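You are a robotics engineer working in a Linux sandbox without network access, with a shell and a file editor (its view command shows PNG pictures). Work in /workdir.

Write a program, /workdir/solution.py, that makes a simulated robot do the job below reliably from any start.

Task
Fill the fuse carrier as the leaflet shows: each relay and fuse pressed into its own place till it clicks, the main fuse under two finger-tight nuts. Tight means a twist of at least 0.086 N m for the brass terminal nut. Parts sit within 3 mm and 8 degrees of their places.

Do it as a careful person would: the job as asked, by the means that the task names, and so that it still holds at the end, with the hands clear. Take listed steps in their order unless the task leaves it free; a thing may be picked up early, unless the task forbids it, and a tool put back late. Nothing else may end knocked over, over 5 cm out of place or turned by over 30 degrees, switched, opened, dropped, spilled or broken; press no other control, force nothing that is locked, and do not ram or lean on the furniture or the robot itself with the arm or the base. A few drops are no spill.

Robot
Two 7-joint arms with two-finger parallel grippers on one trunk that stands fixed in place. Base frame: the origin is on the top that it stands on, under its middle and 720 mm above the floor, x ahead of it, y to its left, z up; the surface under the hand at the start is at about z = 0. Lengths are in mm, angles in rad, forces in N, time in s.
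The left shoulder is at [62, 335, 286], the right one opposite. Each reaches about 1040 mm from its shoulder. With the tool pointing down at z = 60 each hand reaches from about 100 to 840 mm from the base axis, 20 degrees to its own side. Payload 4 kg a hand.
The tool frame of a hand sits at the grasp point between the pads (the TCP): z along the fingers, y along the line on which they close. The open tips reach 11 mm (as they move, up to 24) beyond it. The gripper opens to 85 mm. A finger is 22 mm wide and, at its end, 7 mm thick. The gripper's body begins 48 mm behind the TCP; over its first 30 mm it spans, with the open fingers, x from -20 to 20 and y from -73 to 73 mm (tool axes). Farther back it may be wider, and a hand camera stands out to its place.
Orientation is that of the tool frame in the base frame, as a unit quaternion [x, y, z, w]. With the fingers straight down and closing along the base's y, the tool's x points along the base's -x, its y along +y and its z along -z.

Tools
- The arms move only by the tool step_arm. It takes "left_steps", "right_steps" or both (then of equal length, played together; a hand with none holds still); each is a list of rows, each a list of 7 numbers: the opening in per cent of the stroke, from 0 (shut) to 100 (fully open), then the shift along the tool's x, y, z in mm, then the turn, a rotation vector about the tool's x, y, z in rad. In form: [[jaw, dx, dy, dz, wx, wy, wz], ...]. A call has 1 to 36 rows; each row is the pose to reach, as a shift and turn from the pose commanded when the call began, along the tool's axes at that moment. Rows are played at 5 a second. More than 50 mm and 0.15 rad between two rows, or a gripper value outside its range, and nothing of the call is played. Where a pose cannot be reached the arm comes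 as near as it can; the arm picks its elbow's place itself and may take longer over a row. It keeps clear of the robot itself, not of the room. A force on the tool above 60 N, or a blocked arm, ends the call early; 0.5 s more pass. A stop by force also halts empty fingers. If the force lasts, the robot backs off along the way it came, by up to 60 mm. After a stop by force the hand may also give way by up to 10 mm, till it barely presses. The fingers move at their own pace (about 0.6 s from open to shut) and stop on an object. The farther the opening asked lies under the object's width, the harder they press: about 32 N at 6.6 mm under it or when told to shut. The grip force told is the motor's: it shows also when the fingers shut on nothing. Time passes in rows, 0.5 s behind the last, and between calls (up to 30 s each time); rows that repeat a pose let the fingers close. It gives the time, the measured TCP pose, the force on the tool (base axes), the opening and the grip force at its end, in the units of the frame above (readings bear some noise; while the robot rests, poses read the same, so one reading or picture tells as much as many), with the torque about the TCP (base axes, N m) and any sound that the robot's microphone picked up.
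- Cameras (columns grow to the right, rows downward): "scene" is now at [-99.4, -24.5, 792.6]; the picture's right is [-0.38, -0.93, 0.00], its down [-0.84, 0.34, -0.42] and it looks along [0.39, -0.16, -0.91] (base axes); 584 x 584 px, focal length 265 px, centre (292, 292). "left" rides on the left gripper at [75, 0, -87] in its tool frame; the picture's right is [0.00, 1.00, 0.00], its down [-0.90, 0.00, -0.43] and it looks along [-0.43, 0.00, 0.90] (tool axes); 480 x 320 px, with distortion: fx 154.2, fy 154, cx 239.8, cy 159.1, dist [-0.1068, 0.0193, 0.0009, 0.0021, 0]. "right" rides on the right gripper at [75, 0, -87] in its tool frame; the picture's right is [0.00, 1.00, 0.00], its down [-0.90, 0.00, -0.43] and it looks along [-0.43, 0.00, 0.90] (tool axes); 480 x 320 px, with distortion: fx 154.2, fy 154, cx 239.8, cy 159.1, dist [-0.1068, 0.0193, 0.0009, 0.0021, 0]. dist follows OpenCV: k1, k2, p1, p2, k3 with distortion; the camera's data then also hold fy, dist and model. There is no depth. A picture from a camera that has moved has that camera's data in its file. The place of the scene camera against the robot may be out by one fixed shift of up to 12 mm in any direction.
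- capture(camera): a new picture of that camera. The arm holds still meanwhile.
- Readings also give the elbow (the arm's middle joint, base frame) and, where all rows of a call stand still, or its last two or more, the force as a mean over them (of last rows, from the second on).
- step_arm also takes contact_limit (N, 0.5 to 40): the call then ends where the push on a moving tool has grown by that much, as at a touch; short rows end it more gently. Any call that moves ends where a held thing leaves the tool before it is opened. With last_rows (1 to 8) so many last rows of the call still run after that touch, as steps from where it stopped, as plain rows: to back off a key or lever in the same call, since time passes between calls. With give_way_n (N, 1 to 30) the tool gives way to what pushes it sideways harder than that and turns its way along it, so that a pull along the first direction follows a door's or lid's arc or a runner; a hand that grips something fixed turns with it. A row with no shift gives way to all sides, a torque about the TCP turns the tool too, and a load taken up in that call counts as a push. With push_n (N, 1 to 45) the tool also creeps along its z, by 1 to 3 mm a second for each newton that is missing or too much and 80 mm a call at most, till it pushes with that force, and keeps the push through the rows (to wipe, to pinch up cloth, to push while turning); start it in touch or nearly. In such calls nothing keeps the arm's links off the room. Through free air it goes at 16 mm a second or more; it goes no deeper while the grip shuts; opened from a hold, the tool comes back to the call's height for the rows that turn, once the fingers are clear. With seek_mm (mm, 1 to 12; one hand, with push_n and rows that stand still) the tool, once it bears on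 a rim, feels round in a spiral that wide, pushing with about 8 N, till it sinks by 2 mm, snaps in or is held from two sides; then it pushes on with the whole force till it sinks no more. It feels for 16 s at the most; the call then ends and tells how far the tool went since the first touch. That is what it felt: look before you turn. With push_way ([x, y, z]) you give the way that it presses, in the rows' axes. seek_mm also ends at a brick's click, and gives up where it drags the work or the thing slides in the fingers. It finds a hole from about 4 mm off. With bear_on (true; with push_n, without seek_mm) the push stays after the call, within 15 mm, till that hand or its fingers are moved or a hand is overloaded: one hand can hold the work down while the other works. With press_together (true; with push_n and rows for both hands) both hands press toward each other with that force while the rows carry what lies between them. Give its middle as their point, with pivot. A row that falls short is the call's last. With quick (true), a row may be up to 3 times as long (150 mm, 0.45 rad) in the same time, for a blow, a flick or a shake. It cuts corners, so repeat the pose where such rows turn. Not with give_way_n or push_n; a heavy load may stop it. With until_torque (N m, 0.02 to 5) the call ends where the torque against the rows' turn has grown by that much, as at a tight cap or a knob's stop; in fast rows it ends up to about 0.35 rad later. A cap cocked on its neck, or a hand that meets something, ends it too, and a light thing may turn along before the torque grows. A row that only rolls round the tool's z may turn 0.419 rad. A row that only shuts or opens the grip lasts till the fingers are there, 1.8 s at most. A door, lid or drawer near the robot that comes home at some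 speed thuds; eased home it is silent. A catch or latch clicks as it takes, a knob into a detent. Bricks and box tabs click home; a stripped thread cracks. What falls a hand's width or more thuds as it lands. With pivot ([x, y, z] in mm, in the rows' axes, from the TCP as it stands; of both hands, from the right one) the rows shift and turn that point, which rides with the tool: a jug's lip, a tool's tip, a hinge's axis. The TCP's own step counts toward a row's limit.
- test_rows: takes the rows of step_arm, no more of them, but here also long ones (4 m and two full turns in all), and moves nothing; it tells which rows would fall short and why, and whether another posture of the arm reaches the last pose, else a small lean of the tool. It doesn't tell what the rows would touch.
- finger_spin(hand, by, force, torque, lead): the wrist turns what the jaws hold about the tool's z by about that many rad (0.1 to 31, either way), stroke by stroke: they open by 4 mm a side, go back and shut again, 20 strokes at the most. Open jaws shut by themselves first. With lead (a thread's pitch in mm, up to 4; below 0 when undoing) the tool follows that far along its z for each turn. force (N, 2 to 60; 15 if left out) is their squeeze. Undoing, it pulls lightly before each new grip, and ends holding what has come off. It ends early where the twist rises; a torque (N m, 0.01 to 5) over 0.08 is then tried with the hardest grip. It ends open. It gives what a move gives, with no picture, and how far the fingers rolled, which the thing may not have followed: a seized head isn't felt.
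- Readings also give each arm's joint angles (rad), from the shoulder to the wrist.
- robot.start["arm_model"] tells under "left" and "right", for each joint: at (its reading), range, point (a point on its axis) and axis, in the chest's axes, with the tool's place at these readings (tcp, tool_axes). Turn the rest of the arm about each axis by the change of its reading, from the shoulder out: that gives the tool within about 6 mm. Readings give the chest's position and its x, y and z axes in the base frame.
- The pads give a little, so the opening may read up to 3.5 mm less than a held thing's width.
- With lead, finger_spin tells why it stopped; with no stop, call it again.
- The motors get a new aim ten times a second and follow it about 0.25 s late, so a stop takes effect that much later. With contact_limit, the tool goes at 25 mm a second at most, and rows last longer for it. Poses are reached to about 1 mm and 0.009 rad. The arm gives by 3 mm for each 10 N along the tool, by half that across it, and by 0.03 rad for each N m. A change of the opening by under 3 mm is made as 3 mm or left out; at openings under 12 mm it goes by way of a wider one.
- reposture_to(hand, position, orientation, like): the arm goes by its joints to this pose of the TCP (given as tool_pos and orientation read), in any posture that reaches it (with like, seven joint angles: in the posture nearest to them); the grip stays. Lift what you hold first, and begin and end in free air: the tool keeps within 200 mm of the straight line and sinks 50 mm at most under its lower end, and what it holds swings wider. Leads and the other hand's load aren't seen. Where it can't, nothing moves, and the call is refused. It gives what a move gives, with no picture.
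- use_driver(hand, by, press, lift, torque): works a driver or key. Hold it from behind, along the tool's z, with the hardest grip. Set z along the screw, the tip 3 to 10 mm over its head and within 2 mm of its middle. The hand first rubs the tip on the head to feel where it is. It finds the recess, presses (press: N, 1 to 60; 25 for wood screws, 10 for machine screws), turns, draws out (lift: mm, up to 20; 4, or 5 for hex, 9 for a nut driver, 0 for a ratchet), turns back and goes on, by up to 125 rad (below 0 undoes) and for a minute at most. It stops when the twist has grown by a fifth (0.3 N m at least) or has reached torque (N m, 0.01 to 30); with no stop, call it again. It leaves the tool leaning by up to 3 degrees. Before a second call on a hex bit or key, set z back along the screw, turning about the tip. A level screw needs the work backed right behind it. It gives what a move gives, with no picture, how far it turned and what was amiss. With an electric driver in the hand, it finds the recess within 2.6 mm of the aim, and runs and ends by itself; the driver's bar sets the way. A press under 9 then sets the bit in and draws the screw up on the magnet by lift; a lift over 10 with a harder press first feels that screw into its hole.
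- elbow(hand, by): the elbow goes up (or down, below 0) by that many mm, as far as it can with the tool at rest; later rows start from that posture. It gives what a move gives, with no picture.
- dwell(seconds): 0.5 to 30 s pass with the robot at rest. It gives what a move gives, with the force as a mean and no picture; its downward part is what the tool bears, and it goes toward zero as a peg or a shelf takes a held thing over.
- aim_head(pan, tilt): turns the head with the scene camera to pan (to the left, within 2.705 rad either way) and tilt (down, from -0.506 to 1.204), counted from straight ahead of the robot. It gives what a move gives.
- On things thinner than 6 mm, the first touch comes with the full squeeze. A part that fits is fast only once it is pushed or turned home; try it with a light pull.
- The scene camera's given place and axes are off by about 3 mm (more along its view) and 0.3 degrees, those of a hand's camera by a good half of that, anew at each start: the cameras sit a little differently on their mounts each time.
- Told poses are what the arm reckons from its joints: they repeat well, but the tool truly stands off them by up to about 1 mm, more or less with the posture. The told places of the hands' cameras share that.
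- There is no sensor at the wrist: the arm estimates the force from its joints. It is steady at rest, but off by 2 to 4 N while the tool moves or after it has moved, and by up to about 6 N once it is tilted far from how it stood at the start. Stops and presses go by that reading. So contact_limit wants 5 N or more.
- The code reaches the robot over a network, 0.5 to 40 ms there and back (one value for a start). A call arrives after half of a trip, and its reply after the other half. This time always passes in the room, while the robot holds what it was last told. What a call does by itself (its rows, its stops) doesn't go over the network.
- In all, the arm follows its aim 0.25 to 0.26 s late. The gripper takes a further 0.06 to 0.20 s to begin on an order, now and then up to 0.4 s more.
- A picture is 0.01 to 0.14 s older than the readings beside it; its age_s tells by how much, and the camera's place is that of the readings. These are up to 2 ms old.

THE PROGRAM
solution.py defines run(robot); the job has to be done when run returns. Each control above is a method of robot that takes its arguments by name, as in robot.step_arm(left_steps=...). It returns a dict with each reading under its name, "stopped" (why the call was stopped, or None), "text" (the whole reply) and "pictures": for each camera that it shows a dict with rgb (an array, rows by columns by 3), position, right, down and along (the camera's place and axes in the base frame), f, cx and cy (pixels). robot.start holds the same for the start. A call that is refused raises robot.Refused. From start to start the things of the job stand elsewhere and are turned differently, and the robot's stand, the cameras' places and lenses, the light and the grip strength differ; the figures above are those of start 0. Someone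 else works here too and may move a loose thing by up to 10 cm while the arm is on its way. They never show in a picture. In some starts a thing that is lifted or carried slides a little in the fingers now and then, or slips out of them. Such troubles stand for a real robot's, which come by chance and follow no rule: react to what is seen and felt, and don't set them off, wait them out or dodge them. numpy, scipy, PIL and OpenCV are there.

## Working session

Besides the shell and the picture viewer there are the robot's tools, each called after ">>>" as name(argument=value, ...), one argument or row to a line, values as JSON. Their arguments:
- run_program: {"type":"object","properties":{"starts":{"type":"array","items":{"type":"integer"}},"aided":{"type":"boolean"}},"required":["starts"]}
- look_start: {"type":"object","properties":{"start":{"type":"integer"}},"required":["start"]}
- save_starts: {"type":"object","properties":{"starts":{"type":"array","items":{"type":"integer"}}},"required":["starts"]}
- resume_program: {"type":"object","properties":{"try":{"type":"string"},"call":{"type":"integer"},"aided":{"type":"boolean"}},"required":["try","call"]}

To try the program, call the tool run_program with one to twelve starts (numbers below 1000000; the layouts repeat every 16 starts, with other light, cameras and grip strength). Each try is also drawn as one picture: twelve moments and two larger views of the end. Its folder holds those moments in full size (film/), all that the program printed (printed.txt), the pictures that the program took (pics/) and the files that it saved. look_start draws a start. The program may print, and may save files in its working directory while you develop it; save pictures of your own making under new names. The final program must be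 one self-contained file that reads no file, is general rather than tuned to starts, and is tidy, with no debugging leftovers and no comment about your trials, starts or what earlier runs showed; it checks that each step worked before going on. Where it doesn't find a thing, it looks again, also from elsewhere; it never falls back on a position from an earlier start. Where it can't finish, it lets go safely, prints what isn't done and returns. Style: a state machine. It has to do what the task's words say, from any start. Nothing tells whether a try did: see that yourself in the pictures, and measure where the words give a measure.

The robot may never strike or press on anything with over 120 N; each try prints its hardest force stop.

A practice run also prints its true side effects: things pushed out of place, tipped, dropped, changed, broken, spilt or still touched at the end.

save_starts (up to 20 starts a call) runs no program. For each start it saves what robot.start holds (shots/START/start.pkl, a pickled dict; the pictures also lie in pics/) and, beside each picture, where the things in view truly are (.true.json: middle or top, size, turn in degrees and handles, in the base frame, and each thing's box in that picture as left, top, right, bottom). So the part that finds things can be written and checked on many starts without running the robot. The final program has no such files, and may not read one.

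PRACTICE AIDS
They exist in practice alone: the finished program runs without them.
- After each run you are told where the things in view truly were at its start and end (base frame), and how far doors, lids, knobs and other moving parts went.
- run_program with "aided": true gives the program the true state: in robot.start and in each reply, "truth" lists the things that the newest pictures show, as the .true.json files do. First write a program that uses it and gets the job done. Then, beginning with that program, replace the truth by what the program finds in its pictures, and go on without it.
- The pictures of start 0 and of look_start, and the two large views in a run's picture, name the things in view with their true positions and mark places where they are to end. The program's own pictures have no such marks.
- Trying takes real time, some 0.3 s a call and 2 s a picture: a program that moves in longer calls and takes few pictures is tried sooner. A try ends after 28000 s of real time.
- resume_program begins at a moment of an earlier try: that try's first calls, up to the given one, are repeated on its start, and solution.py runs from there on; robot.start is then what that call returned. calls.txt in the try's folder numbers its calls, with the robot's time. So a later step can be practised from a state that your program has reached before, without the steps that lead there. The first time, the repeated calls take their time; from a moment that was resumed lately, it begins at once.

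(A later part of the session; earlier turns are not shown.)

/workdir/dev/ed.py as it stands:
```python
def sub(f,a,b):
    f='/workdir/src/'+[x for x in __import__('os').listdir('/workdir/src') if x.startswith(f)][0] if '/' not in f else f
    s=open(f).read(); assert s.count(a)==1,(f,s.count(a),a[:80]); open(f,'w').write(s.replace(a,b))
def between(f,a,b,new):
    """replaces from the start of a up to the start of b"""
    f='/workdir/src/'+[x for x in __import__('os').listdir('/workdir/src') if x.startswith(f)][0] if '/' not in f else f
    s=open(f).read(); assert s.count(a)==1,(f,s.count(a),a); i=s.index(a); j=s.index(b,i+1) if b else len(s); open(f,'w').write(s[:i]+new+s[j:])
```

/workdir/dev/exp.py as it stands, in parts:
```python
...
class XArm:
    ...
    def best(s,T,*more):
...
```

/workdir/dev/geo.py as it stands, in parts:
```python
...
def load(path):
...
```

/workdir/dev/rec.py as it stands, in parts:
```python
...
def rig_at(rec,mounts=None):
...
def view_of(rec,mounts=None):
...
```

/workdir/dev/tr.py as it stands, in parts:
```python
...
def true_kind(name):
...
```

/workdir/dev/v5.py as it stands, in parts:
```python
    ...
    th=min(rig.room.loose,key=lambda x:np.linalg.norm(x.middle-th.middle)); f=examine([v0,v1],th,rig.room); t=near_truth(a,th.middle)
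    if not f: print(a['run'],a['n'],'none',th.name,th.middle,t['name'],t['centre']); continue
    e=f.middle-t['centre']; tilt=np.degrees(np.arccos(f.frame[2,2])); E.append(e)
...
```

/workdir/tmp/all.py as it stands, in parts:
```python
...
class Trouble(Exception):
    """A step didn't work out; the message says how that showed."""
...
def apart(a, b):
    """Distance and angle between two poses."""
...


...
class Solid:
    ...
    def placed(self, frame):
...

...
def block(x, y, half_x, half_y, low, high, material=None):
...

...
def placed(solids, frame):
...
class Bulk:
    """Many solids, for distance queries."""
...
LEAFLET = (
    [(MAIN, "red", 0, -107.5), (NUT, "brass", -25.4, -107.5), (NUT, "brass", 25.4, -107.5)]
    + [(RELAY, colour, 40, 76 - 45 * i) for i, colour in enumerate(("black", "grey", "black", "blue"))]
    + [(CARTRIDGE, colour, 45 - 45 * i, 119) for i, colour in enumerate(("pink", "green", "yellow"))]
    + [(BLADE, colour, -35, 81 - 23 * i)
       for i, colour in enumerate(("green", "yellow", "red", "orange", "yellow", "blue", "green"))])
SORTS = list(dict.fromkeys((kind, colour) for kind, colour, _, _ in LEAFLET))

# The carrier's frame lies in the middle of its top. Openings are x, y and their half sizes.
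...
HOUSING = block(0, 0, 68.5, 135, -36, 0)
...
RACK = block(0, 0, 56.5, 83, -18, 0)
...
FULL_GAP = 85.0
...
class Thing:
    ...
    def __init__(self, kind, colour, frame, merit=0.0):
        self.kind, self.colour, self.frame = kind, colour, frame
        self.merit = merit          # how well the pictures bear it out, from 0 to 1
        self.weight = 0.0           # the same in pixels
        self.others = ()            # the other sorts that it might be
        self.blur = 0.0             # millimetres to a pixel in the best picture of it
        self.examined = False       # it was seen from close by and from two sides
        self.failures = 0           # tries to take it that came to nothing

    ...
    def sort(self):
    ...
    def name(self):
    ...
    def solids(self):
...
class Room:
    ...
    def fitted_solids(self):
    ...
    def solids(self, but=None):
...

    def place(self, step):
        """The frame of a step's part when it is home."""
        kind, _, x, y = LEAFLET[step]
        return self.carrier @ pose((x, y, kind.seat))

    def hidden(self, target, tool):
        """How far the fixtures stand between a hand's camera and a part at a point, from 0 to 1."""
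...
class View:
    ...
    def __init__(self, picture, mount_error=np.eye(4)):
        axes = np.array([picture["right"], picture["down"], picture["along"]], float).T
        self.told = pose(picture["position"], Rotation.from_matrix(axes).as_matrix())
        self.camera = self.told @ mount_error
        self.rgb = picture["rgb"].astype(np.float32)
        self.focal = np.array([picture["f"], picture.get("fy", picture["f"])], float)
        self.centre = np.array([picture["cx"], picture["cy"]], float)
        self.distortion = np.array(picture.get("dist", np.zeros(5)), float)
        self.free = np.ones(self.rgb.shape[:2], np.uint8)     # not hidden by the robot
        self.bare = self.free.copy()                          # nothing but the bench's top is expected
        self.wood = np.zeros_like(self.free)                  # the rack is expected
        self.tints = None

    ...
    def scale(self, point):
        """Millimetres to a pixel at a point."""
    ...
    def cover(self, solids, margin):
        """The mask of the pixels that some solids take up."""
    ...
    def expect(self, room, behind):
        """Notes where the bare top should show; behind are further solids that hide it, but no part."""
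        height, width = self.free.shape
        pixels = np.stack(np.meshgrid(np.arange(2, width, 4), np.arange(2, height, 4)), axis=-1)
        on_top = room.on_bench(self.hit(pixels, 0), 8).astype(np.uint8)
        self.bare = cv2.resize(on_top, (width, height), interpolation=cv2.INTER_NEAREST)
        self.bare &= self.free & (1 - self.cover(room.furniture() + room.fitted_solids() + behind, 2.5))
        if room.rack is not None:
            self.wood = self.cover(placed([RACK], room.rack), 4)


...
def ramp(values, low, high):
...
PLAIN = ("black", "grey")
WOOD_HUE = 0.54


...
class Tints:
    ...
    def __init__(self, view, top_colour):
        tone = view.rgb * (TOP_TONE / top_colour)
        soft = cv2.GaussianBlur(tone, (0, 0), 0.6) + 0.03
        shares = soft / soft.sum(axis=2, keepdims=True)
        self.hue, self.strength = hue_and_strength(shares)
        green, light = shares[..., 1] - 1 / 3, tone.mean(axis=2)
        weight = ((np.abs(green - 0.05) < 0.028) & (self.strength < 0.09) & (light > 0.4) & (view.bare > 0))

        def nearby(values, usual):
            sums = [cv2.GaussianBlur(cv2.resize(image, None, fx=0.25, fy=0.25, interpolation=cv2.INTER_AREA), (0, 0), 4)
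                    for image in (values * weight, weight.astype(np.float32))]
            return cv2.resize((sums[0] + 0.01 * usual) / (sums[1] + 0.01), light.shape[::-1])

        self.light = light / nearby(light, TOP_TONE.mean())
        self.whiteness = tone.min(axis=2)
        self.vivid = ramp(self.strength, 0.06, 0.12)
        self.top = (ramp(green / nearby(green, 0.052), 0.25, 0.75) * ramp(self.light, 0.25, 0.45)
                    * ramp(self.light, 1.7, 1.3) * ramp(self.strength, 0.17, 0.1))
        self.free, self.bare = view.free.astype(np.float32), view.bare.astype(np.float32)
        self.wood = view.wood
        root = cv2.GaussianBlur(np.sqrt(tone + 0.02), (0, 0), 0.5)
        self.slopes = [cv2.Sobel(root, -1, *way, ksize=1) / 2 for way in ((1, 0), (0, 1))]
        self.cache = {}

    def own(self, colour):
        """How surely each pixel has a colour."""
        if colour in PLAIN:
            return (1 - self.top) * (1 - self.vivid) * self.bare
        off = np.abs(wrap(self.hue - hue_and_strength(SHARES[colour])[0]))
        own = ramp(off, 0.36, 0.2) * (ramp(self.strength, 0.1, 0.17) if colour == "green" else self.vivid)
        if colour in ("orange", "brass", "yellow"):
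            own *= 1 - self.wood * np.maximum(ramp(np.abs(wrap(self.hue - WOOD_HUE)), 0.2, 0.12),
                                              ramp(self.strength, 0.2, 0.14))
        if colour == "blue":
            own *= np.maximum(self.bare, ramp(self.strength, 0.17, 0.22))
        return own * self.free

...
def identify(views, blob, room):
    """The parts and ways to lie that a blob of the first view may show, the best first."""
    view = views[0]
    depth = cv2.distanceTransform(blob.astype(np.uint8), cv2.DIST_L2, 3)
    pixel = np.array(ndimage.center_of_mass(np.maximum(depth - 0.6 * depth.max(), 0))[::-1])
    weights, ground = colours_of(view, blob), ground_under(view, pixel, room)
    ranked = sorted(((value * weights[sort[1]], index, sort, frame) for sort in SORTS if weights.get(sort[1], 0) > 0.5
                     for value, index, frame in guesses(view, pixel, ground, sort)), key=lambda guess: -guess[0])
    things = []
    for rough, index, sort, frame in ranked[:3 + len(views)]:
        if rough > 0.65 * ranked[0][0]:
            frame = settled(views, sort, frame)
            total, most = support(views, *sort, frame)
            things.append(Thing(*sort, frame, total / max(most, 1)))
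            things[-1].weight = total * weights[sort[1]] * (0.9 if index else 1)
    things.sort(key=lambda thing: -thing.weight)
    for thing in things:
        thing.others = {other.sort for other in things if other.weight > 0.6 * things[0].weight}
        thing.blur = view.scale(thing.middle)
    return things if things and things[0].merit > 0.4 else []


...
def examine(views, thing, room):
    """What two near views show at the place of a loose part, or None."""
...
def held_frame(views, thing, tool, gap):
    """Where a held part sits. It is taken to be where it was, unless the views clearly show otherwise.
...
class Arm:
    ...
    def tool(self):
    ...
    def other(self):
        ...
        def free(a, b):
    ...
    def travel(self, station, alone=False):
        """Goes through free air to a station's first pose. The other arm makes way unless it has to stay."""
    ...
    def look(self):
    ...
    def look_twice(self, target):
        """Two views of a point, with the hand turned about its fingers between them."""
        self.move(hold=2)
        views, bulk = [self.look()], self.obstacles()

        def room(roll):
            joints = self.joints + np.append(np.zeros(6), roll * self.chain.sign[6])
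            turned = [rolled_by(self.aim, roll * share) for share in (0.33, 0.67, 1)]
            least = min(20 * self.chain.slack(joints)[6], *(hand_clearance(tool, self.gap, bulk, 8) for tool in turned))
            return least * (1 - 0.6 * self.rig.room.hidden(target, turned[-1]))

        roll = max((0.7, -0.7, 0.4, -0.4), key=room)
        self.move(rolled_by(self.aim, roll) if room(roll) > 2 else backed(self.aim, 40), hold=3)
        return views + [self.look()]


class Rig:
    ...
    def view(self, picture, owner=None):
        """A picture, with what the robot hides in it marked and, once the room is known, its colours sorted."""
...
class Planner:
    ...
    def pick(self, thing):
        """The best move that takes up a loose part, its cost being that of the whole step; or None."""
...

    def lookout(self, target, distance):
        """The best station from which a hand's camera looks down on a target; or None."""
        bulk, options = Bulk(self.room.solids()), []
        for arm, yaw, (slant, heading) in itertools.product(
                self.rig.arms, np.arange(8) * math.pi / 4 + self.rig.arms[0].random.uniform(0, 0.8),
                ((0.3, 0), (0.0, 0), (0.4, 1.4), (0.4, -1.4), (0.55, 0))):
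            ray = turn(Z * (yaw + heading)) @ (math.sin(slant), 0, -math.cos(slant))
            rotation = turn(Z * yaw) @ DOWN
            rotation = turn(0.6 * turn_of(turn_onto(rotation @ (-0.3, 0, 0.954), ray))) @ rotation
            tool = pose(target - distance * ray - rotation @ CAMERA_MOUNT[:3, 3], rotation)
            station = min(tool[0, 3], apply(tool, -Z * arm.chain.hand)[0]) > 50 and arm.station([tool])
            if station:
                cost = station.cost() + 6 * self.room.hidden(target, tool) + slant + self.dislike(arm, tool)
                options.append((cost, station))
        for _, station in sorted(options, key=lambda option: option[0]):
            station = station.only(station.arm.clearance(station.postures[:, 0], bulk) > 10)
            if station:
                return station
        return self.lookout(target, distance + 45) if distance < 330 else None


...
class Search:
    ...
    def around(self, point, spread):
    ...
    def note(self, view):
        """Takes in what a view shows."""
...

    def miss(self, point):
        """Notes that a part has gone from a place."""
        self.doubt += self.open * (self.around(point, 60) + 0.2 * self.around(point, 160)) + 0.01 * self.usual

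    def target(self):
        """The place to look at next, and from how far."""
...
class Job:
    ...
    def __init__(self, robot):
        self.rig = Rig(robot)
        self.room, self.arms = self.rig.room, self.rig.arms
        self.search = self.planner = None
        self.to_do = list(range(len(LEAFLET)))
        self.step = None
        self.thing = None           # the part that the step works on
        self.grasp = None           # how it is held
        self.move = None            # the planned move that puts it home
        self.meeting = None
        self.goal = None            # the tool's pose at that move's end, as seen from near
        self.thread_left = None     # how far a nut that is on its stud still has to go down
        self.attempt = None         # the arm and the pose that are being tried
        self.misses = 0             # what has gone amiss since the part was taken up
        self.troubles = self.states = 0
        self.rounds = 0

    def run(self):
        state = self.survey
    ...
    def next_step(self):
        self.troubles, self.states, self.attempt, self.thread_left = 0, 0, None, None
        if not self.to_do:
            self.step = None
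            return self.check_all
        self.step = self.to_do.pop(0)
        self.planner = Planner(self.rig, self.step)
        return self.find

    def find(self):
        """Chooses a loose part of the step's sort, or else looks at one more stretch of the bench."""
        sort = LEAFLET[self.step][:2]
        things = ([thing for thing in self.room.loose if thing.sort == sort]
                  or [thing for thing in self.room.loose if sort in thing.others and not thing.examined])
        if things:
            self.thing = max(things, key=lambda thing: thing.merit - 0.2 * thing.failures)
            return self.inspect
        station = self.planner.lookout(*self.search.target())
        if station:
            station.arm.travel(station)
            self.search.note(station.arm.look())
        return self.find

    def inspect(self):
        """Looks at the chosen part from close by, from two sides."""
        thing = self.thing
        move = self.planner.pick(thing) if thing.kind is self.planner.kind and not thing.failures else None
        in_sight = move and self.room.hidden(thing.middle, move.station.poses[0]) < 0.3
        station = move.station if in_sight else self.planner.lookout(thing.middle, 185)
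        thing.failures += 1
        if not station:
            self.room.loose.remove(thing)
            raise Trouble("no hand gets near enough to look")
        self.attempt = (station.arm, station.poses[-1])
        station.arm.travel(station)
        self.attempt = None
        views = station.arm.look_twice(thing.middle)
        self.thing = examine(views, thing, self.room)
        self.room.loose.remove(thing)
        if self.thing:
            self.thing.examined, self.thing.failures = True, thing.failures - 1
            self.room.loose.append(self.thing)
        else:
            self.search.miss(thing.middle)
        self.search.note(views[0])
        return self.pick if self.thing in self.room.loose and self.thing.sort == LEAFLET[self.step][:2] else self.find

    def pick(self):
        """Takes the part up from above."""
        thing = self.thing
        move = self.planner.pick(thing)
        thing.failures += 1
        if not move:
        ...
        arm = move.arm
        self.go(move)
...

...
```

View /workdir/tmp/a.png

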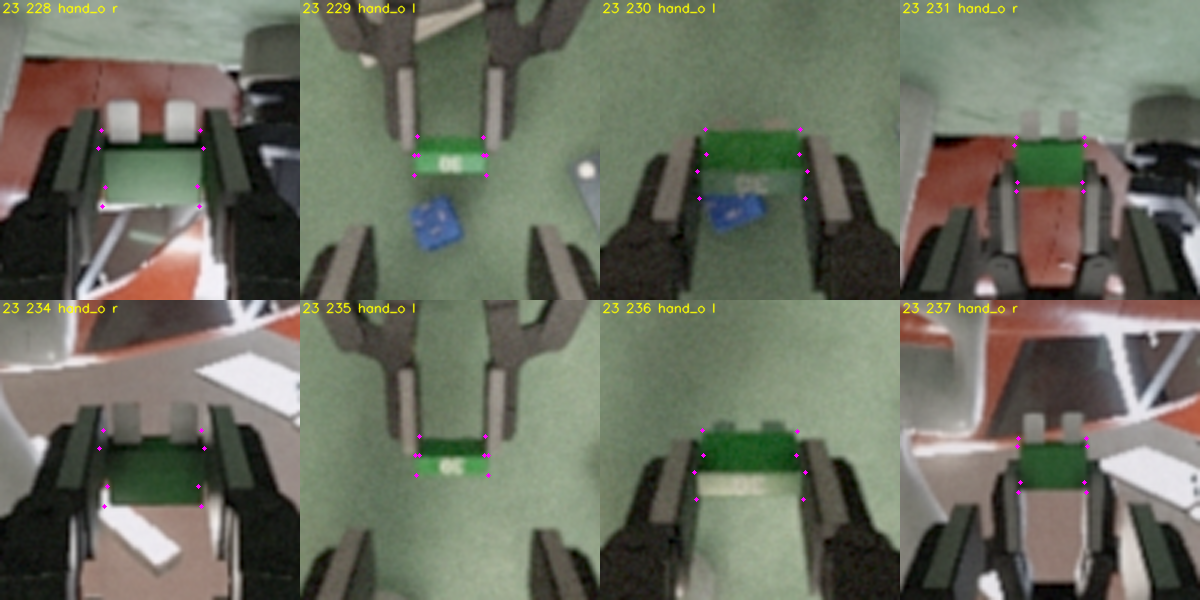

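```bash
cd /workdir; python3 - <<'E'
exec(open('dev/ed.py').read())
sub('40','''WOOD_HUE = 0.54
''','')
sub('40','''        self.top = (ramp(green / nearby(green, 0.052), 0.25, 0.75) * ramp(self.light, 0.25, 0.45)
                    * ramp(self.light, 1.7, 1.3) * ramp(self.strength, 0.17, 0.1))
        self.free, self.bare = view.free.astype(np.float32), view.bare.astype(np.float32)
        self.wood = view.wood
''','''        green = green / nearby(green, 0.052)
        self.glaring_green = ramp(green * np.minimum(self.light, 1.6), 1.5, 2.0) * ramp(green, 1.0, 1.3)
        self.top = (ramp(green, 0.25, 0.75) * ramp(self.light, 0.25, 0.45) * ramp(self.light, 1.7, 1.3)
                    * ramp(self.strength, 0.17, 0.1) * (1 - self.glaring_green))
        self.free, self.bare = view.free.astype(np.float32), (view.bare | view.rack_top).astype(np.float32)
        wooden = self.hue[(view.rack > 0) & (np.abs(self.hue - 0.46) < 0.15) & (self.strength > 0.1)]
        wooden = ramp(np.abs(self.hue - (np.median(wooden) if len(wooden) > 200 else 0.46)), 0.12, 0.06)
        self.wood = view.rack * np.where(view.rack_top, wooden * ramp(self.strength, 0.36, 0.3),
                                         np.maximum(wooden, ramp(self.strength, 0.22, 0.16)))
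''')
between('40','''        own = ramp(off, 0.36, 0.2) * (''','''        if colour == "blue":''','''        own = ramp(off, 0.36, 0.2) * self.vivid
        if colour == "green":
            own = np.maximum(own * ramp(self.strength, 0.1, 0.17), ramp(off, 0.6, 0.4) * self.glaring_green)
        if colour in ("orange", "brass", "yellow"):
            own *= 1 - self.wood
''')
sub('30','''        self.wood = np.zeros_like(self.free)                  # the rack is expected
''','''        self.rack = np.zeros_like(self.free)                  # the wooden rack is expected
        self.rack_top = self.rack.copy()                      # and surely its top
''')
sub('30','''            self.wood = self.cover(placed([RACK], room.rack), 4)
''','''            self.rack = self.cover(placed([RACK], room.rack), 4)
            self.rack_top = self.cover([block(0, 0, *RACK.half[:2] - 6, 0, 0).placed(room.rack)], 0) & self.free
            self.rack_top &= 1 - self.cover(placed([HOUSING], room.carrier) + room.fitted_solids() + behind, 2.5)
''')
sub('25','''    def place(self, step):''','''    def wanted(self):
        """The sorts of the parts that aren't home yet."""
        return list(dict.fromkeys(line[:2] for step, line in enumerate(LEAFLET) if step not in self.fitted))

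    def place(self, step):''')
sub('25','''        self.examined = False       # it was seen from close by and from two sides''','''        self.examined = 0           # how often it was seen from close by and from two sides''')
sub('15','''SORTS = list(dict.fromkeys((kind, colour) for kind, colour, _, _ in LEAFLET))
''','')
sub('40','''    ranked = sorted(((value * weights[sort[1]], index, sort, frame) for sort in SORTS if weights.get(sort[1], 0) > 0.5
                     for value''','''    sorts = [sort for sort in room.wanted() if weights.get(sort[1], 0) > 0.5]
    ranked = sorted(((value * weights[sort[1]], index, sort, frame) for sort in sorts
                     for value''')
sub('40','''        thing.others = {other.sort for other in things if other.weight > 0.6 * things[0].weight}
        thing.blur = view.scale(thing.middle)
''','''        thing.others, thing.blur = sorts, view.scale(thing.middle)
''')
between('60','''        things = ([thing for thing in self.room.loose if thing.sort == sort]''','''    def pick(self):''','''        things = ([thing for thing in self.room.loose if thing.sort == sort]
                  or [thing for thing in self.room.loose if sort in thing.others and thing.examined <= self.looks // 12])
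        if things:
            self.thing = max(things, key=lambda thing: thing.merit - 0.2 * thing.failures)
            return self.inspect
        self.looks += 1
        station = self.planner.lookout(*self.search.target(), whim=min(self.looks / 10, 3))
        if station:
            self.go_and_look(station)
            self.search.note(station.arm.look())
        return self.find

    def go_and_look(self, station):
        self.attempt = (station.arm, station.poses[-1])
        station.arm.travel(station)
        station.arm.move(opening=FULL_GAP, hold=2)
        self.attempt = None

    def inspect(self):
        """Looks at the chosen part from close by, from two sides; after a failure, from new ones."""
        thing = self.thing
        whim = min(1.5 * (thing.failures + self.blanks), 4)
        move = self.planner.pick(thing) if thing.kind is self.planner.kind and not whim else None
        in_sight = move and self.room.hidden(thing.middle, move.station.poses[0]) < 0.3
        station = move.station if in_sight else self.planner.lookout(thing.middle, 185, whim)
        thing.failures += 1
        if not station:
            self.room.loose.remove(thing)
            raise Trouble("no hand gets near enough to look")
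        self.go_and_look(station)
        views = station.arm.look_twice(thing.middle)
        self.thing = examine(views, thing, self.room)
        self.room.loose.remove(thing)
        if self.thing:
            self.thing.examined, self.thing.failures = thing.examined + 1, thing.failures - 1
            self.room.loose.append(self.thing)
        else:
            self.blanks += 1
            self.search.miss(thing.middle, 0.7 ** self.blanks)
        self.search.note(views[0])
        return self.pick if self.thing in self.room.loose and self.thing.sort == LEAFLET[self.step][:2] else self.find

''')
sub('60','''        self.troubles, self.states, self.attempt, self.thread_left = 0, 0, None, None
''','''        self.troubles = self.states = self.looks = self.blanks = 0
        self.attempt = self.thread_left = None
''')
sub('60','''        self.troubles = self.states = 0
        self.rounds = 0''','''        self.troubles = self.states = 0
        self.looks = 0              # places searched in this step
        self.blanks = 0             # close looks in this step that showed no part
        self.rounds = 0''')
sub('60','''            station.arm.travel(station)
            station.arm.move(opening=FULL_GAP, hold=2)
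            empty''','''            self.go_and_look(station)
            empty''')
sub('45','''        self.move(hold=2)
        views, bulk = [self.look()]''','''        views, bulk = [self.look()]''')
sub('55','''    def miss(self, point):
        """Notes that a part has gone from a place."""
        self.doubt += self.open * (self.around(point, 60) + 0.2 * self.around(point, 160)) + 0.01 * self.usual''','''    def miss(self, point, weight=1.0):
        """Notes that a part has gone from a place."""
        near = self.open * (self.around(point, 60) + 0.2 * self.around(point, 160))
        self.doubt += weight * (near + 0.01 * self.usual)''')
sub('50','''    def lookout(self, target, distance):
        """The best station from which a hand's camera looks down on a target; or None."""
        bulk, options = Bulk(self.room.solids()), []''','''    def lookout(self, target, distance, whim=0.0):
        """A station from which a hand's camera looks down on a target, or None; with whim not always the best."""
        bulk, options, random = Bulk(self.room.solids()), [], self.rig.arms[0].random''')
sub('50','self.rig.arms[0].random.uniform(0, 0.8)','random.uniform(0, 0.8)')
sub('50','''                options.append((cost, station))
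        for _, station''','''                options.append((cost + random.uniform(0, whim), station))
        for _, station''')
sub('50','self.lookout(target, distance + 45)','self.lookout(target, distance + 45, whim)')
E
grep -n "SORTS" -r src dev/*.py | head; sed -i 's/    if not f: print/    if not t: t=dict(name="?",centre=th.middle,tilt=90)\n    if not f: print/' dev/v5.py; sed -i 's/true_kind(t\[.name.\])!=f.sort or/t["name"]!="?" and true_kind(t["name"])!=f.sort or/' dev/v5.py; OMP_NUM_THREADS=1 python3 dev/v5.py 2>&1 | cut -c4-150 | tail -60
```

```text
_start16 6 red main fuse m0.93 main fuse [441.0, -341.0, 7.0] [-1.8  0.8 -0.5] tilt 0 0
_start17 17 none black relay [305.6  86.8  14. ] yellow blade fuse [390.0, 35.0, 5.0]
_start17 43 none black relay [307.  116.4  14. ] grey relay [263.0, 107.0, 50.0]
_start17 45 none black relay [299.5 146.6  14. ] black relay [263.0, 152.0, 50.0]
_start17 72 black relay m0.78 black relay [380.0, -64.0, 19.0] [-1.9 -0.2 -0.5] tilt 0 0
_start17 98 green blade fuse m0.86 brass terminal nut [197.0, -31.0, 55.0] [-11.8 -52.9 -45.7] tilt 94 0
_start17 105 green cartridge fuse m0.61 green cartridge fuse [227.0, 367.0, 6.0] [-1.2  1.9  0. ] tilt 90 90
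_start17 114 green cartridge fuse m0.41 green cartridge fuse [227.0, 367.0, 6.0] [ 3.2 -4.3  7.5] tilt 0 90
_start17 131 green cartridge fuse m0.47 green cartridge fuse [227.0, 367.0, 6.0] [ 3.2 -4.7  7.5] tilt 0 90
_start17 168 red blade fuse m0.87 red blade fuse [136.0, 89.0, 5.0] [-0.4 -0.2  2.5] tilt 86 90
_start17 205 green blade fuse m0.93 brass terminal nut [197.0, -31.0, 55.0] [-24.1 -45.5 -47.1] tilt 90 0
_start17 207 green blade fuse m0.97 green blade fuse [351.0, -146.0, 5.0] [ 0.9  2.2 -0.5] tilt 90 90
_start18 82 green cartridge fuse m0.75 green cartridge fuse [146.0, 2.0, 6.0] [ 0.  -4.5  0. ] tilt 90 90
_start18 139 none green cartridge fuse [146.8   1.    6. ] green cartridge fuse [146.0, 2.0, 6.0]
_start18 148 none green cartridge fuse [145.8   1.    6. ] green cartridge fuse [146.0, 2.0, 6.0]
_start18 162 green blade fuse m0.97 blue blade fuse [266.0, -474.0, 5.0] [ 56.5 -18.9  -0.5] tilt 90 90
_start18 194 green blade fuse m0.91 blue blade fuse [266.0, -474.0, 5.0] [ 56.7 -19.5  -0.5] tilt 90 90
_start18 196 green blade fuse m0.92 blue blade fuse [266.0, -474.0, 5.0] [ 56.6 -19.5  -0.5] tilt 90 90
_start20 59 blue relay m0.84 blue relay [201.0, 212.0, 19.0] [-2.8  3.5 -5. ] tilt 90 180
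_start20 85 pink cartridge fuse m0.89 ? [  96.7 -157.4    6. ] [2.7 2.  0. ] tilt 90 90
_start20 133 orange blade fuse m1.04 ? [ 340.  -687.5    4.5] [-0.5  2.2  0. ] tilt 90 90
_start20 142 yellow blade fuse m1.03 ? [169.6   0.1   4.6] [ 0.4  1.7 -0.1] tilt 90 90
_start20 162 green blade fuse m0.98 ? [ 187.9 -313.9    4.5] [0.8 1.9 1. ] tilt 88 90
_start20 166 green blade fuse m0.96 ? [170.2  -0.3   8.5] [ 0.3 -6.  -4. ] tilt 90 90
_start20 174 blue relay m0.83 ? [290.8  -0.7  15.1] [-7.2  6.  -1.1] tilt 90 90
_start21 27 grey relay m0.97 grey relay [363.0, -155.0, 14.0] [-0.4 -1.2  1.6] tilt 85 90
_start22 30 grey relay m0.75 grey relay [457.0, 7.0, 14.0] [-1.7 -0.6  0. ] tilt 90 90
_start22 125 green blade fuse m0.91 brass terminal nut [248.0, -181.0, 55.0] [-110.8   83.9  -50.5] tilt 90 0
_start22 148 orange blade fuse m0.95 orange blade fuse [270.0, -238.0, 6.0] [-0.5 -0.6 -0.1] tilt 86 95
 median abs [0.48, 0.65, 0.5] 0.43 s each
```

```bash
cd /workdir; cat > dev/v19.py <<'E'
# which changes the gated fit accepts (first measures only)
exec(open('/workdir/dev/rec.py').read())
pairs,held=pickle.load(open('/workdir/tmp/set.pkl','rb')); last=None; todo=[]
for recs in held:
    r=recs[0]; key=(r['run'],r['step'],r['state'])
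    if not (last and last[0]==key and r['state']=='line_up' and r['n']==last[1]+1): todo.append(recs)
    last=(key,r['n'])
def one(recs):
    rig=rig_at(recs[0],recs[0]['mounts']); arm=next(a for a in rig.arms if a.load); th=arm.load
    f=held_frame([view_of(r,r['mounts'])[1] for r in recs],th,arm.tool,arm.gap); d,a=apart(f,th.frame)
    ts=[t for q in recs for t in q['truth'] if true_kind(t['name'])==th.sort and np.linalg.norm(t['centre']-th.middle)<25]
    if (d>0.1 or a>0.01) and a<1: return '%s:%d %s %s d%s %.0f %s'%(recs[0]['run'][9:],recs[0]['n'],recs[0]['state'][:4],th.kind.name[:4],((f[:3,3]-th.middle)@arm.tool[:3,:3])[::2],np.degrees(a),((ts[0]['centre']-th.middle)@arm.tool[:3,:3])[::2] if ts else '')
from multiprocessing import Pool
out=[x for x in Pool(2).map(one,todo) if x]; print(len(out),'of',len(todo)); print('; '.join(x for x in out if not (x[:2]=='20' and 'rela' in x)))
E
OMP_NUM_THREADS=1 python3 dev/v19.py
```

```text
13 of 311
17:25 line rela d[1.6 1.2] 5 [0.2 1.9]; 17:36 hand rela d[-2.3  4.6] 5 [-2.  5.]; 17:89 line rela d[2.1 1.5] 3 [1.6 0.4]; 17:143 hand cart d[1.7 1.3] 7 [1.1 2.9]; 17:165 line blad d[2.7 1.4] 2 [3.7 2.1]; 17:177 line blad d[3.1 2.1] 1 [4.7 2.5]; 17:182 hand blad d[ 5.6 -1.8] 2 [4.8 0. ]; 17:186 hand blad d[0.  3.4] 5 [1.3 3.4]; 18:209 line blad d[2.8 1.3] 3 [3.2 1.7]; 20:128 hand blad d[3.2 4.7] 10 ; 21:22 hand rela d[0.6 2.7] 2 [0.8 2.8]; 22:34 hand rela d[ 0.9 -4.7] 2 [0.5 0.4]; 22:110 line cart d[0.9 1.2] 7 [1.5 0.8]
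```

```bash
cd /workdir && ls && wc -l src/*.py && ls dev | head -80 && ls runs | tail -12
```

```text
dev
pics
runs
shots
solution.py
src
start0
tmp
   110 src/10_base.py
   189 src/15_shapes.py
    62 src/20_chain.py
    88 src/25_room.py
   133 src/30_view.py
   158 src/35_furniture.py
   416 src/40_parts.py
   447 src/45_arm.py
   324 src/50_plan.py
    37 src/55_search.py
   407 src/60_job.py
  2371 total
Q.pkl
ba.py
base.py
build.py
carriers.pkl
dbg.py
e1.py
e2.py
ed.py
exp.py
fake.py
geo.py
job1.py
kin0.py
lay.py
ld.py
lg.sh
m2.py
m3.py
m4.py
many.sh
meas1.py
mkset.py
patch.py
rec.py
seat.py
sh.py
sum.py
t1.py
t10.py
t11.py
t12.py
t13.py
t2.py
t3.py
t4.py
t5.py
t6.py
t7.py
t8.py
t9.py
tr.py
v1.py
v10.py
v11.py
v12.py
v13.py
v14.py
v15.py
v16.py
v17.py
v18.py
v19.py
v2.py
v3.py
v4.py
v5.py
v6.py
v7.py
v8.py
v9.py
x.py
015_start3
015_start5
015_start7
016_start7
017_start16
017_start17
017_start18
017_start20
017_start21
017_start22
017_start23
017_start24
```

```bash
cd /workdir && cat src/60_job.py
```

```text
# ---------------------------------------------------------------- the job

MOST_TROUBLES = 12          # in one step
MOST_STATES = 130
PRESS_FORCE = 32.0
THREAD_PITCH = 1.25
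MOST_STROKES = 75


class Job:
    """The state machine. Each state is a method that returns the next state, or None at the end."""

    def __init__(self, robot):
        self.rig = Rig(robot)
        self.room, self.arms = self.rig.room, self.rig.arms
        self.search = self.planner = None
        self.to_do = list(range(len(LEAFLET)))
        self.step = None
        self.thing = None           # the part that the step works on
        self.grasp = None           # how it is held
        self.move = None            # the planned move that puts it home
        self.meeting = None
        self.goal = None            # the tool's pose at that move's end, as seen from near
        self.thread_left = None     # how far a nut that is on its stud still has to go down
        self.attempt = None         # the arm and the pose that are being tried
        self.misses = 0             # what has gone amiss since the part was taken up
        self.troubles = self.states = 0
        self.looks = 0              # places searched in this step
        self.blanks = 0             # close looks in this step that showed no part
        self.rounds = 0

    def run(self):
        state = self.survey
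        while state:
            self.states += 1
            try:
                state = state()
                if self.states > MOST_STATES and state not in (None, self.give_up, self.next_step, self.finish):
                    state = self.give_up
            except Trouble as trouble:
                print(f"{self.title(self.step)}: {trouble}")
                self.troubles, self.misses = self.troubles + 1, self.misses + 1
                state = self.recover

    @staticmethod
    def title(step):
        if step is None:
            return "looking round"
        kind, colour, x, y = LEAFLET[step]
        return f"{colour} {kind.name} for ({x:.0f}, {y:.0f})"

    @property
    def holder(self):
        return next((arm for arm in self.arms if arm.load), None)

    def go(self, move):
        self.attempt = (move.arm, move.tool)
        move.arm.travel(move.station)

    # ------------------------------------------------ getting to know the room

    def survey(self):
        """Finds the bench, the carrier, the leaflet and the rack with the head's camera."""
        room, rig = self.room, self.rig
        if self.troubles:
            rig.call("aim_head", pan=0.35 * (self.troubles % 3 - 1), tilt=1.1)
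            for arm in self.arms:
                arm.make_way([block(250, 0, 250, 100 + 40 * self.troubles, 0, 900)], 30)
        view = rig.view((rig.robot.capture(camera="scene") if self.troubles else rig.robot.start)["pictures"]["scene"])
        room.bench = find_bench(view)
        room.carrier = None if room.bench is None else find_carrier(view, room.bench)
        room.leaflet = None if room.carrier is None else find_leaflet(view, room)
        if room.leaflet is None:
            raise Trouble("the carrier and its leaflet don't show")
        room.rack = find_rack([view], room.carrier)
        return self.calibrate

    def calibrate(self):
        """Each hand looks at the carrier from three sides; that fixes the carrier and the cameras' mounts."""
        room, pictures, fits = self.room, [], []
        for arm in self.arms:
            arm.mount_error = np.eye(4)
            posture, views = overhead_posture(arm, room), []
            for roll in np.array([2.1, 0, -2.1]) * math.copysign(1, arm.joints[6]):
                arm.travel(Station(arm, None, np.append(posture[:6], roll)[None, None], np.zeros(1)))
                arm.move(opening=FULL_GAP, hold=2)
                pictures.append((arm, arm.picture(), dict(self.rig.readings)))
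                views.append(self.rig.view(pictures[-1][1], arm))
            sightings = [openings_in(view, room.carrier, 30) for view in views]
            if sorted(len(points) for points, _ in sightings)[1] < 8:
                raise Trouble(f"the {arm.hand} camera doesn't make out the carrier's sockets")
            carrier, arm.mount_error = fit_carrier(views, sightings, room.carrier, (20, 20, 0.7, 0.002, 0.002, 0.1),
                                                   (2, 2, 3, 0.005, 0.005, 0.005))
            fits.append(carrier)
        carrier = between(*fits, 0.5)
        carrier = pose((*carrier[:2, 3], CARRIER_HEIGHT), turn(Z * turn_of(carrier[:3, :3])[2]))
        shift = carrier[:3, 3] - room.carrier[:3, 3]
        room.bench, room.carrier, room.leaflet = room.bench + shift[:2], carrier, moved(room.leaflet, shift)
        rack = find_rack([self.rig.view_as_at(*picture) for picture in pictures], carrier)
        room.rack = rack if rack is not None or room.rack is None else moved(room.rack, shift)
        self.search = Search(room)
        for picture in pictures:
            self.search.note(self.rig.view_as_at(*picture))
        return self.next_step

    # ------------------------------------------------ finding and taking up a part

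    def next_step(self):
        self.troubles = self.states = self.looks = self.blanks = 0
        self.attempt = self.thread_left = None
        if not self.to_do:
            self.step = None
            return self.check_all
        self.step = self.to_do.pop(0)
        self.planner = Planner(self.rig, self.step)
        return self.find

    def find(self):
        """Chooses a loose part of the step's sort, or else looks at one more stretch of the bench."""
        sort = LEAFLET[self.step][:2]
        things = ([thing for thing in self.room.loose if thing.sort == sort]
                  or [thing for thing in self.room.loose if sort in thing.others and thing.examined <= self.looks // 12])
        if things:
            self.thing = max(things, key=lambda thing: thing.merit - 0.2 * thing.failures)
            return self.inspect
        self.looks += 1
        station = self.planner.lookout(*self.search.target(), whim=min(self.looks / 10, 3))
        if station:
            self.go_and_look(station)
            self.search.note(station.arm.look())
        return self.find

    def go_and_look(self, station):
        self.attempt = (station.arm, station.poses[-1])
        station.arm.travel(station)
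        station.arm.move(opening=FULL_GAP, hold=2)
        self.attempt = None

    def inspect(self):
        """Looks at the chosen part from close by, from two sides; after a failure, from new ones."""
        thing = self.thing
        whim = min(1.5 * (thing.failures + self.blanks), 4)
        move = self.planner.pick(thing) if thing.kind is self.planner.kind and not whim else None
        in_sight = move and self.room.hidden(thing.middle, move.station.poses[0]) < 0.3
        station = move.station if in_sight else self.planner.lookout(thing.middle, 185, whim)
        thing.failures += 1
        if not station:
            self.room.loose.remove(thing)
            raise Trouble("no hand gets near enough to look")
        self.go_and_look(station)
        views = station.arm.look_twice(thing.middle)
        self.thing = examine(views, thing, self.room)
        self.room.loose.remove(thing)
        if self.thing:
            self.thing.examined, self.thing.failures = thing.examined + 1, thing.failures - 1
            self.room.loose.append(self.thing)
        else:
            self.blanks += 1
            self.search.miss(thing.middle, 0.7 ** self.blanks)
        self.search.note(views[0])
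        return self.pick if self.thing in self.room.loose and self.thing.sort == LEAFLET[self.step][:2] else self.find

    def pick(self):
        """Takes the part up from above."""
        thing = self.thing
        move = self.planner.pick(thing)
        thing.failures += 1
        if not move:
            raise Trouble("there is no room to take it")
        arm = move.arm
        self.go(move)
        arm.close_on(move.tool, move.opening, move.grasp)
        self.attempt = None
        self.room.loose.remove(thing)
        self.grasp, self.misses = move.grasp, 0
        arm.take(thing, thing.frame)
        arm.withdraw()
        return self.carry

    # ------------------------------------------------ bringing it to its place

    def carry(self):
        """Decides whether the hand can put the part home, hands it over, or lays it down to take it anew."""
        arm = self.holder
        grasp = self.grasp = Grasp(inverse(arm.grip), arm.gap, rough=self.grasp.rough, margin=0.05)
        if self.misses >= 2:
            return self.park
        self.move = self.planner.seating(arm, grasp)
        if self.move:
            return self.line_up
        for self.move in itertools.islice(self.planner.take_overs(arm, grasp), 0, 12, 4):
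            self.meeting = self.planner.meeting(arm, grasp, self.move)
            if self.meeting:
                return self.hand_over
        return self.park

    def measure_grip(self, views):
        """Brings the held part's place in the fingers up to date."""
        arm = self.holder
        arm.take(self.thing, held_frame(views, self.thing, arm.tool, arm.gap))

    def hand_over(self):
        """The other hand takes the part by its top."""
        giver, (giving, taking), thing = self.holder, self.meeting, self.thing
        taker = giver.other
        giver.travel(giving)
        taker.move(opening=self.move.grasp.width + 14)
        taker.travel(taking, alone=True)
        self.measure_grip([giver.look(), taker.look()])
        held = Grasp(inverse(giver.grip), giver.gap, margin=0.05)
        for move in self.planner.take_overs(giver, held):
            distance, angle = apart(thing.frame @ move.grasp.tool, taking.poses[-1])
            if distance < 20 and angle < 0.4:
                break
        else:
            self.misses += 0.5
            return self.carry
        taker.close_on(thing.frame @ move.grasp.tool, move.grasp.width + 14, move.grasp)
        taker.retreat, giver.load, self.grasp = [], None, move.grasp
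        giver.retreat = [backed(giver.aim, STAND_OFF)]
        giver.move(opening=held.width + 11, hold=2)
        taker.take(thing, thing.frame)
        giver.withdraw()
        self.measure_grip([taker.look(), giver.look()])
        return self.carry

    def park(self):
        """Lays the part on a free spot."""
        move = self.planner.parking(self.holder, self.grasp)
        if not move:
            raise Trouble("there is no spot to lay it down")
        self.lay_down(move)
        return self.inspect

    def lay_down(self, move):
        arm = move.arm
        self.go(move)
        arm.retreat = [arm.aim]
        arm.move(moved(move.tool, -Z), pace=6, contact_limit=6)
        self.thing.failures = 0
        self.room.loose.append(self.thing)
        arm.let_go(move.opening)

    def shift_seen(self, view, point):
        """How far the carrier shows aside from where it is thought to be at a point; that varies with the posture."""
        carrier = self.room.carrier
        view.free &= 1 - view.cover(self.room.fitted_solids() + self.thing.solids(), 1)
        seen = fit_carrier([view], [openings_in(view, carrier, 0)], carrier, (1.2, 1.2, 0.3, 0, 0, 0.006), np.zeros(6))[0]
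        return (apply(seen @ inverse(carrier), point) - point) * (1, 1, 0)

    def line_up(self):
        """Over the place, measures the part in the fingers and the carrier, and comes down to just over the rim."""
        arm, move = self.holder, self.move
        self.go(move)
        arm.move(hold=2)
        view = arm.look()
        self.measure_grip([view])
        self.goal = moved(move.frame, self.shift_seen(view, move.frame[:3, 3])) @ inverse(arm.grip)
        distance, angle = apart(self.goal, move.tool)
        if distance > 6 or angle > 0.1:
            self.misses += 0.5
            return self.carry
        arm.retreat = [moved(self.goal, Z * OVER_RIM), arm.aim]
        arm.trim(moved(self.goal, Z * (self.thing.kind.entry + 5)))
        return {MAIN: self.lay_on_studs, NUT: self.set_on_stud}.get(self.thing.kind, self.press_home)

    # ------------------------------------------------ fitting it

    def height(self):
        """How far the held part still is over its seat."""
        return self.move.arm.tool[2, 3] - self.goal[2, 3]

    def lower(self):
        """Goes straight down till the part touches."""
        arm = self.move.arm
        arm.move(moved(arm.aim, -Z * (self.height() + 3)), pace=2, contact_limit=6)

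    def settle(self, height):
        """Lowers the part over studs to under a height, feeling for the way where it catches."""
        self.lower()
        for _ in range(2):
            if self.height() > height:
                self.move.arm.push(10, seek_mm=4)
                self.lower()
        if self.height() > height:
            raise Trouble(f"it stays {self.height():.0f} mm over its seat")

    def press_home(self):
        """Pushes a relay or fuse into its socket till it clicks."""
        arm, clicks = self.move.arm, self.rig.clicks
        self.lower()
        for feel in (False, True, False):
            if self.rig.clicks == clicks and feel:
                arm.push(PRESS_FORCE, seek_mm=4)
            elif self.rig.clicks == clicks and self.height() < self.thing.kind.entry - 2.5:
                arm.push(PRESS_FORCE)
        if self.rig.clicks == clicks:
            raise Trouble(f"no click, {self.height():.0f} mm over the seat")
        arm.let_go(self.move.opening)
        return self.done

    def lay_on_studs(self):
        """Lowers the main fuse over both studs."""
        self.settle(4.5)
        self.move.arm.let_go(self.move.opening)
        return self.done

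    def set_on_stud(self):
        """Lowers a nut till it sits on its stud's thread."""
        self.settle(2.7)
        if self.height() < -4:
            raise Trouble("the nut goes down beside its stud")
        self.thread_left = THREAD_LENGTH
        self.move.arm.let_go(self.move.opening)
        return self.tighten

    def tighten(self):
        """Turns the nut down, a sixth of a turn with each stroke, till it is tight.

        A nut that still turns lies flat between the pads. A tight one stays, and its corners wedge them apart:
        that takes some 0.25 N m, well over what is asked, and shows in the gap.
        """
        move = self.planner.wrenching()
        if not move:
            raise Trouble("there is no room to turn the nut")
        arm, firm = move.arm, 0
        self.go(move)
        arm.move(opening=move.opening, hold=2)
        shift = self.shift_seen(arm.look(), move.frame[:3, 3])
        tool, stud = moved(move.tool, shift), move.frame[:3, 3] + shift
        arm.retreat = [moved(tool, Z * OVER_RIM), arm.aim]
        arm.reach(arm.retreat[0])
        arm.reach(swing_of(tool, stud, self.thread_left)[-1], pace=5, contact_limit=10)
        for _ in range(MOST_STROKES):
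            gaps = arm.wrench(swing_of(tool, stud, self.thread_left))
            firm = firm + 1 if min(gaps) > 11 and 13.9 < max(gaps) < 16 else 0
            if firm >= 3 and self.thread_left < 2.5:
                arm.let_go(move.opening)
                return self.done
            if max(gaps) < 11 and self.thread_left == 0:
                self.thread_left = None
                self.search.miss(stud)
                raise Trouble("the nut isn't on its stud")
            sunk = -1.5 if max(gaps) > 16 else 1.5 if min(gaps) < 11 else THREAD_PITCH / 6
            self.thread_left = float(np.clip(self.thread_left - sunk, 0, 15))
        self.troubles += 4
        raise Trouble("the nut doesn't get tight")

    def done(self):
        self.room.fitted[self.step] = Thing(*LEAFLET[self.step][:2], self.room.place(self.step))
        return self.next_step

    # ------------------------------------------------ when things go wrong, and the end

    def recover(self):
        """Gets the hands into free air and takes the step up again where it stands."""
        if self.troubles > MOST_TROUBLES + 4:
            return self.report
        if self.attempt:
            self.planner.shun(*self.attempt)
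            self.attempt = None
        for arm in self.arms:
            if arm.load and arm.gap < 5:
                arm.load = None
                self.search.miss(arm.tool[:3, 3])
            if arm.retreat and not arm.load and arm.opening < 5:
                arm.move(opening=arm.gap + 8)
            arm.withdraw()
        if self.troubles > MOST_TROUBLES:
            return self.give_up
        if self.step is None:
            return self.check_all if self.search else self.survey
        return self.carry if self.holder else self.find if self.thread_left is None else self.tighten

    def give_up(self):
        """Lays down what is held and leaves the step undone."""
        move = self.holder and self.planner.parking(self.holder, self.grasp)
        if move:
            self.lay_down(move)
        return self.finish if self.step is None or self.holder else self.next_step

    def check_all(self):
        """Looks the carrier over. Steps that were left undone, or whose sockets show empty, get another round."""
        station = self.planner.lookout(apply(self.room.carrier, Y * 25), 200)
        if station:
            self.go_and_look(station)
            empty = openings_in(station.arm.look(), self.room.carrier, 0)[0][:, :2]
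            for step, (kind, _, *place) in enumerate(LEAFLET):
                if kind in (RELAY, BLADE) and np.count_nonzero(np.abs(empty - place).max(axis=1) < 9) > 1:
                    self.room.fitted.pop(step, None)
        self.rounds += 1
        self.to_do = [step for step in range(len(LEAFLET)) if step not in self.room.fitted and self.rounds < 2]
        return self.next_step if self.to_do else self.finish

    def finish(self):
        """Takes the hands clear of the work."""
        for arm in self.arms:
            arm.make_way(self.room.furniture(), 150)
        return self.report

    def report(self):
        missing = [self.title(step) for step in range(len(LEAFLET)) if step not in self.room.fitted]
        print("Not done: " + "; ".join(missing) if missing else "The carrier is filled.")


def run(robot):
    Job(robot).run()
```

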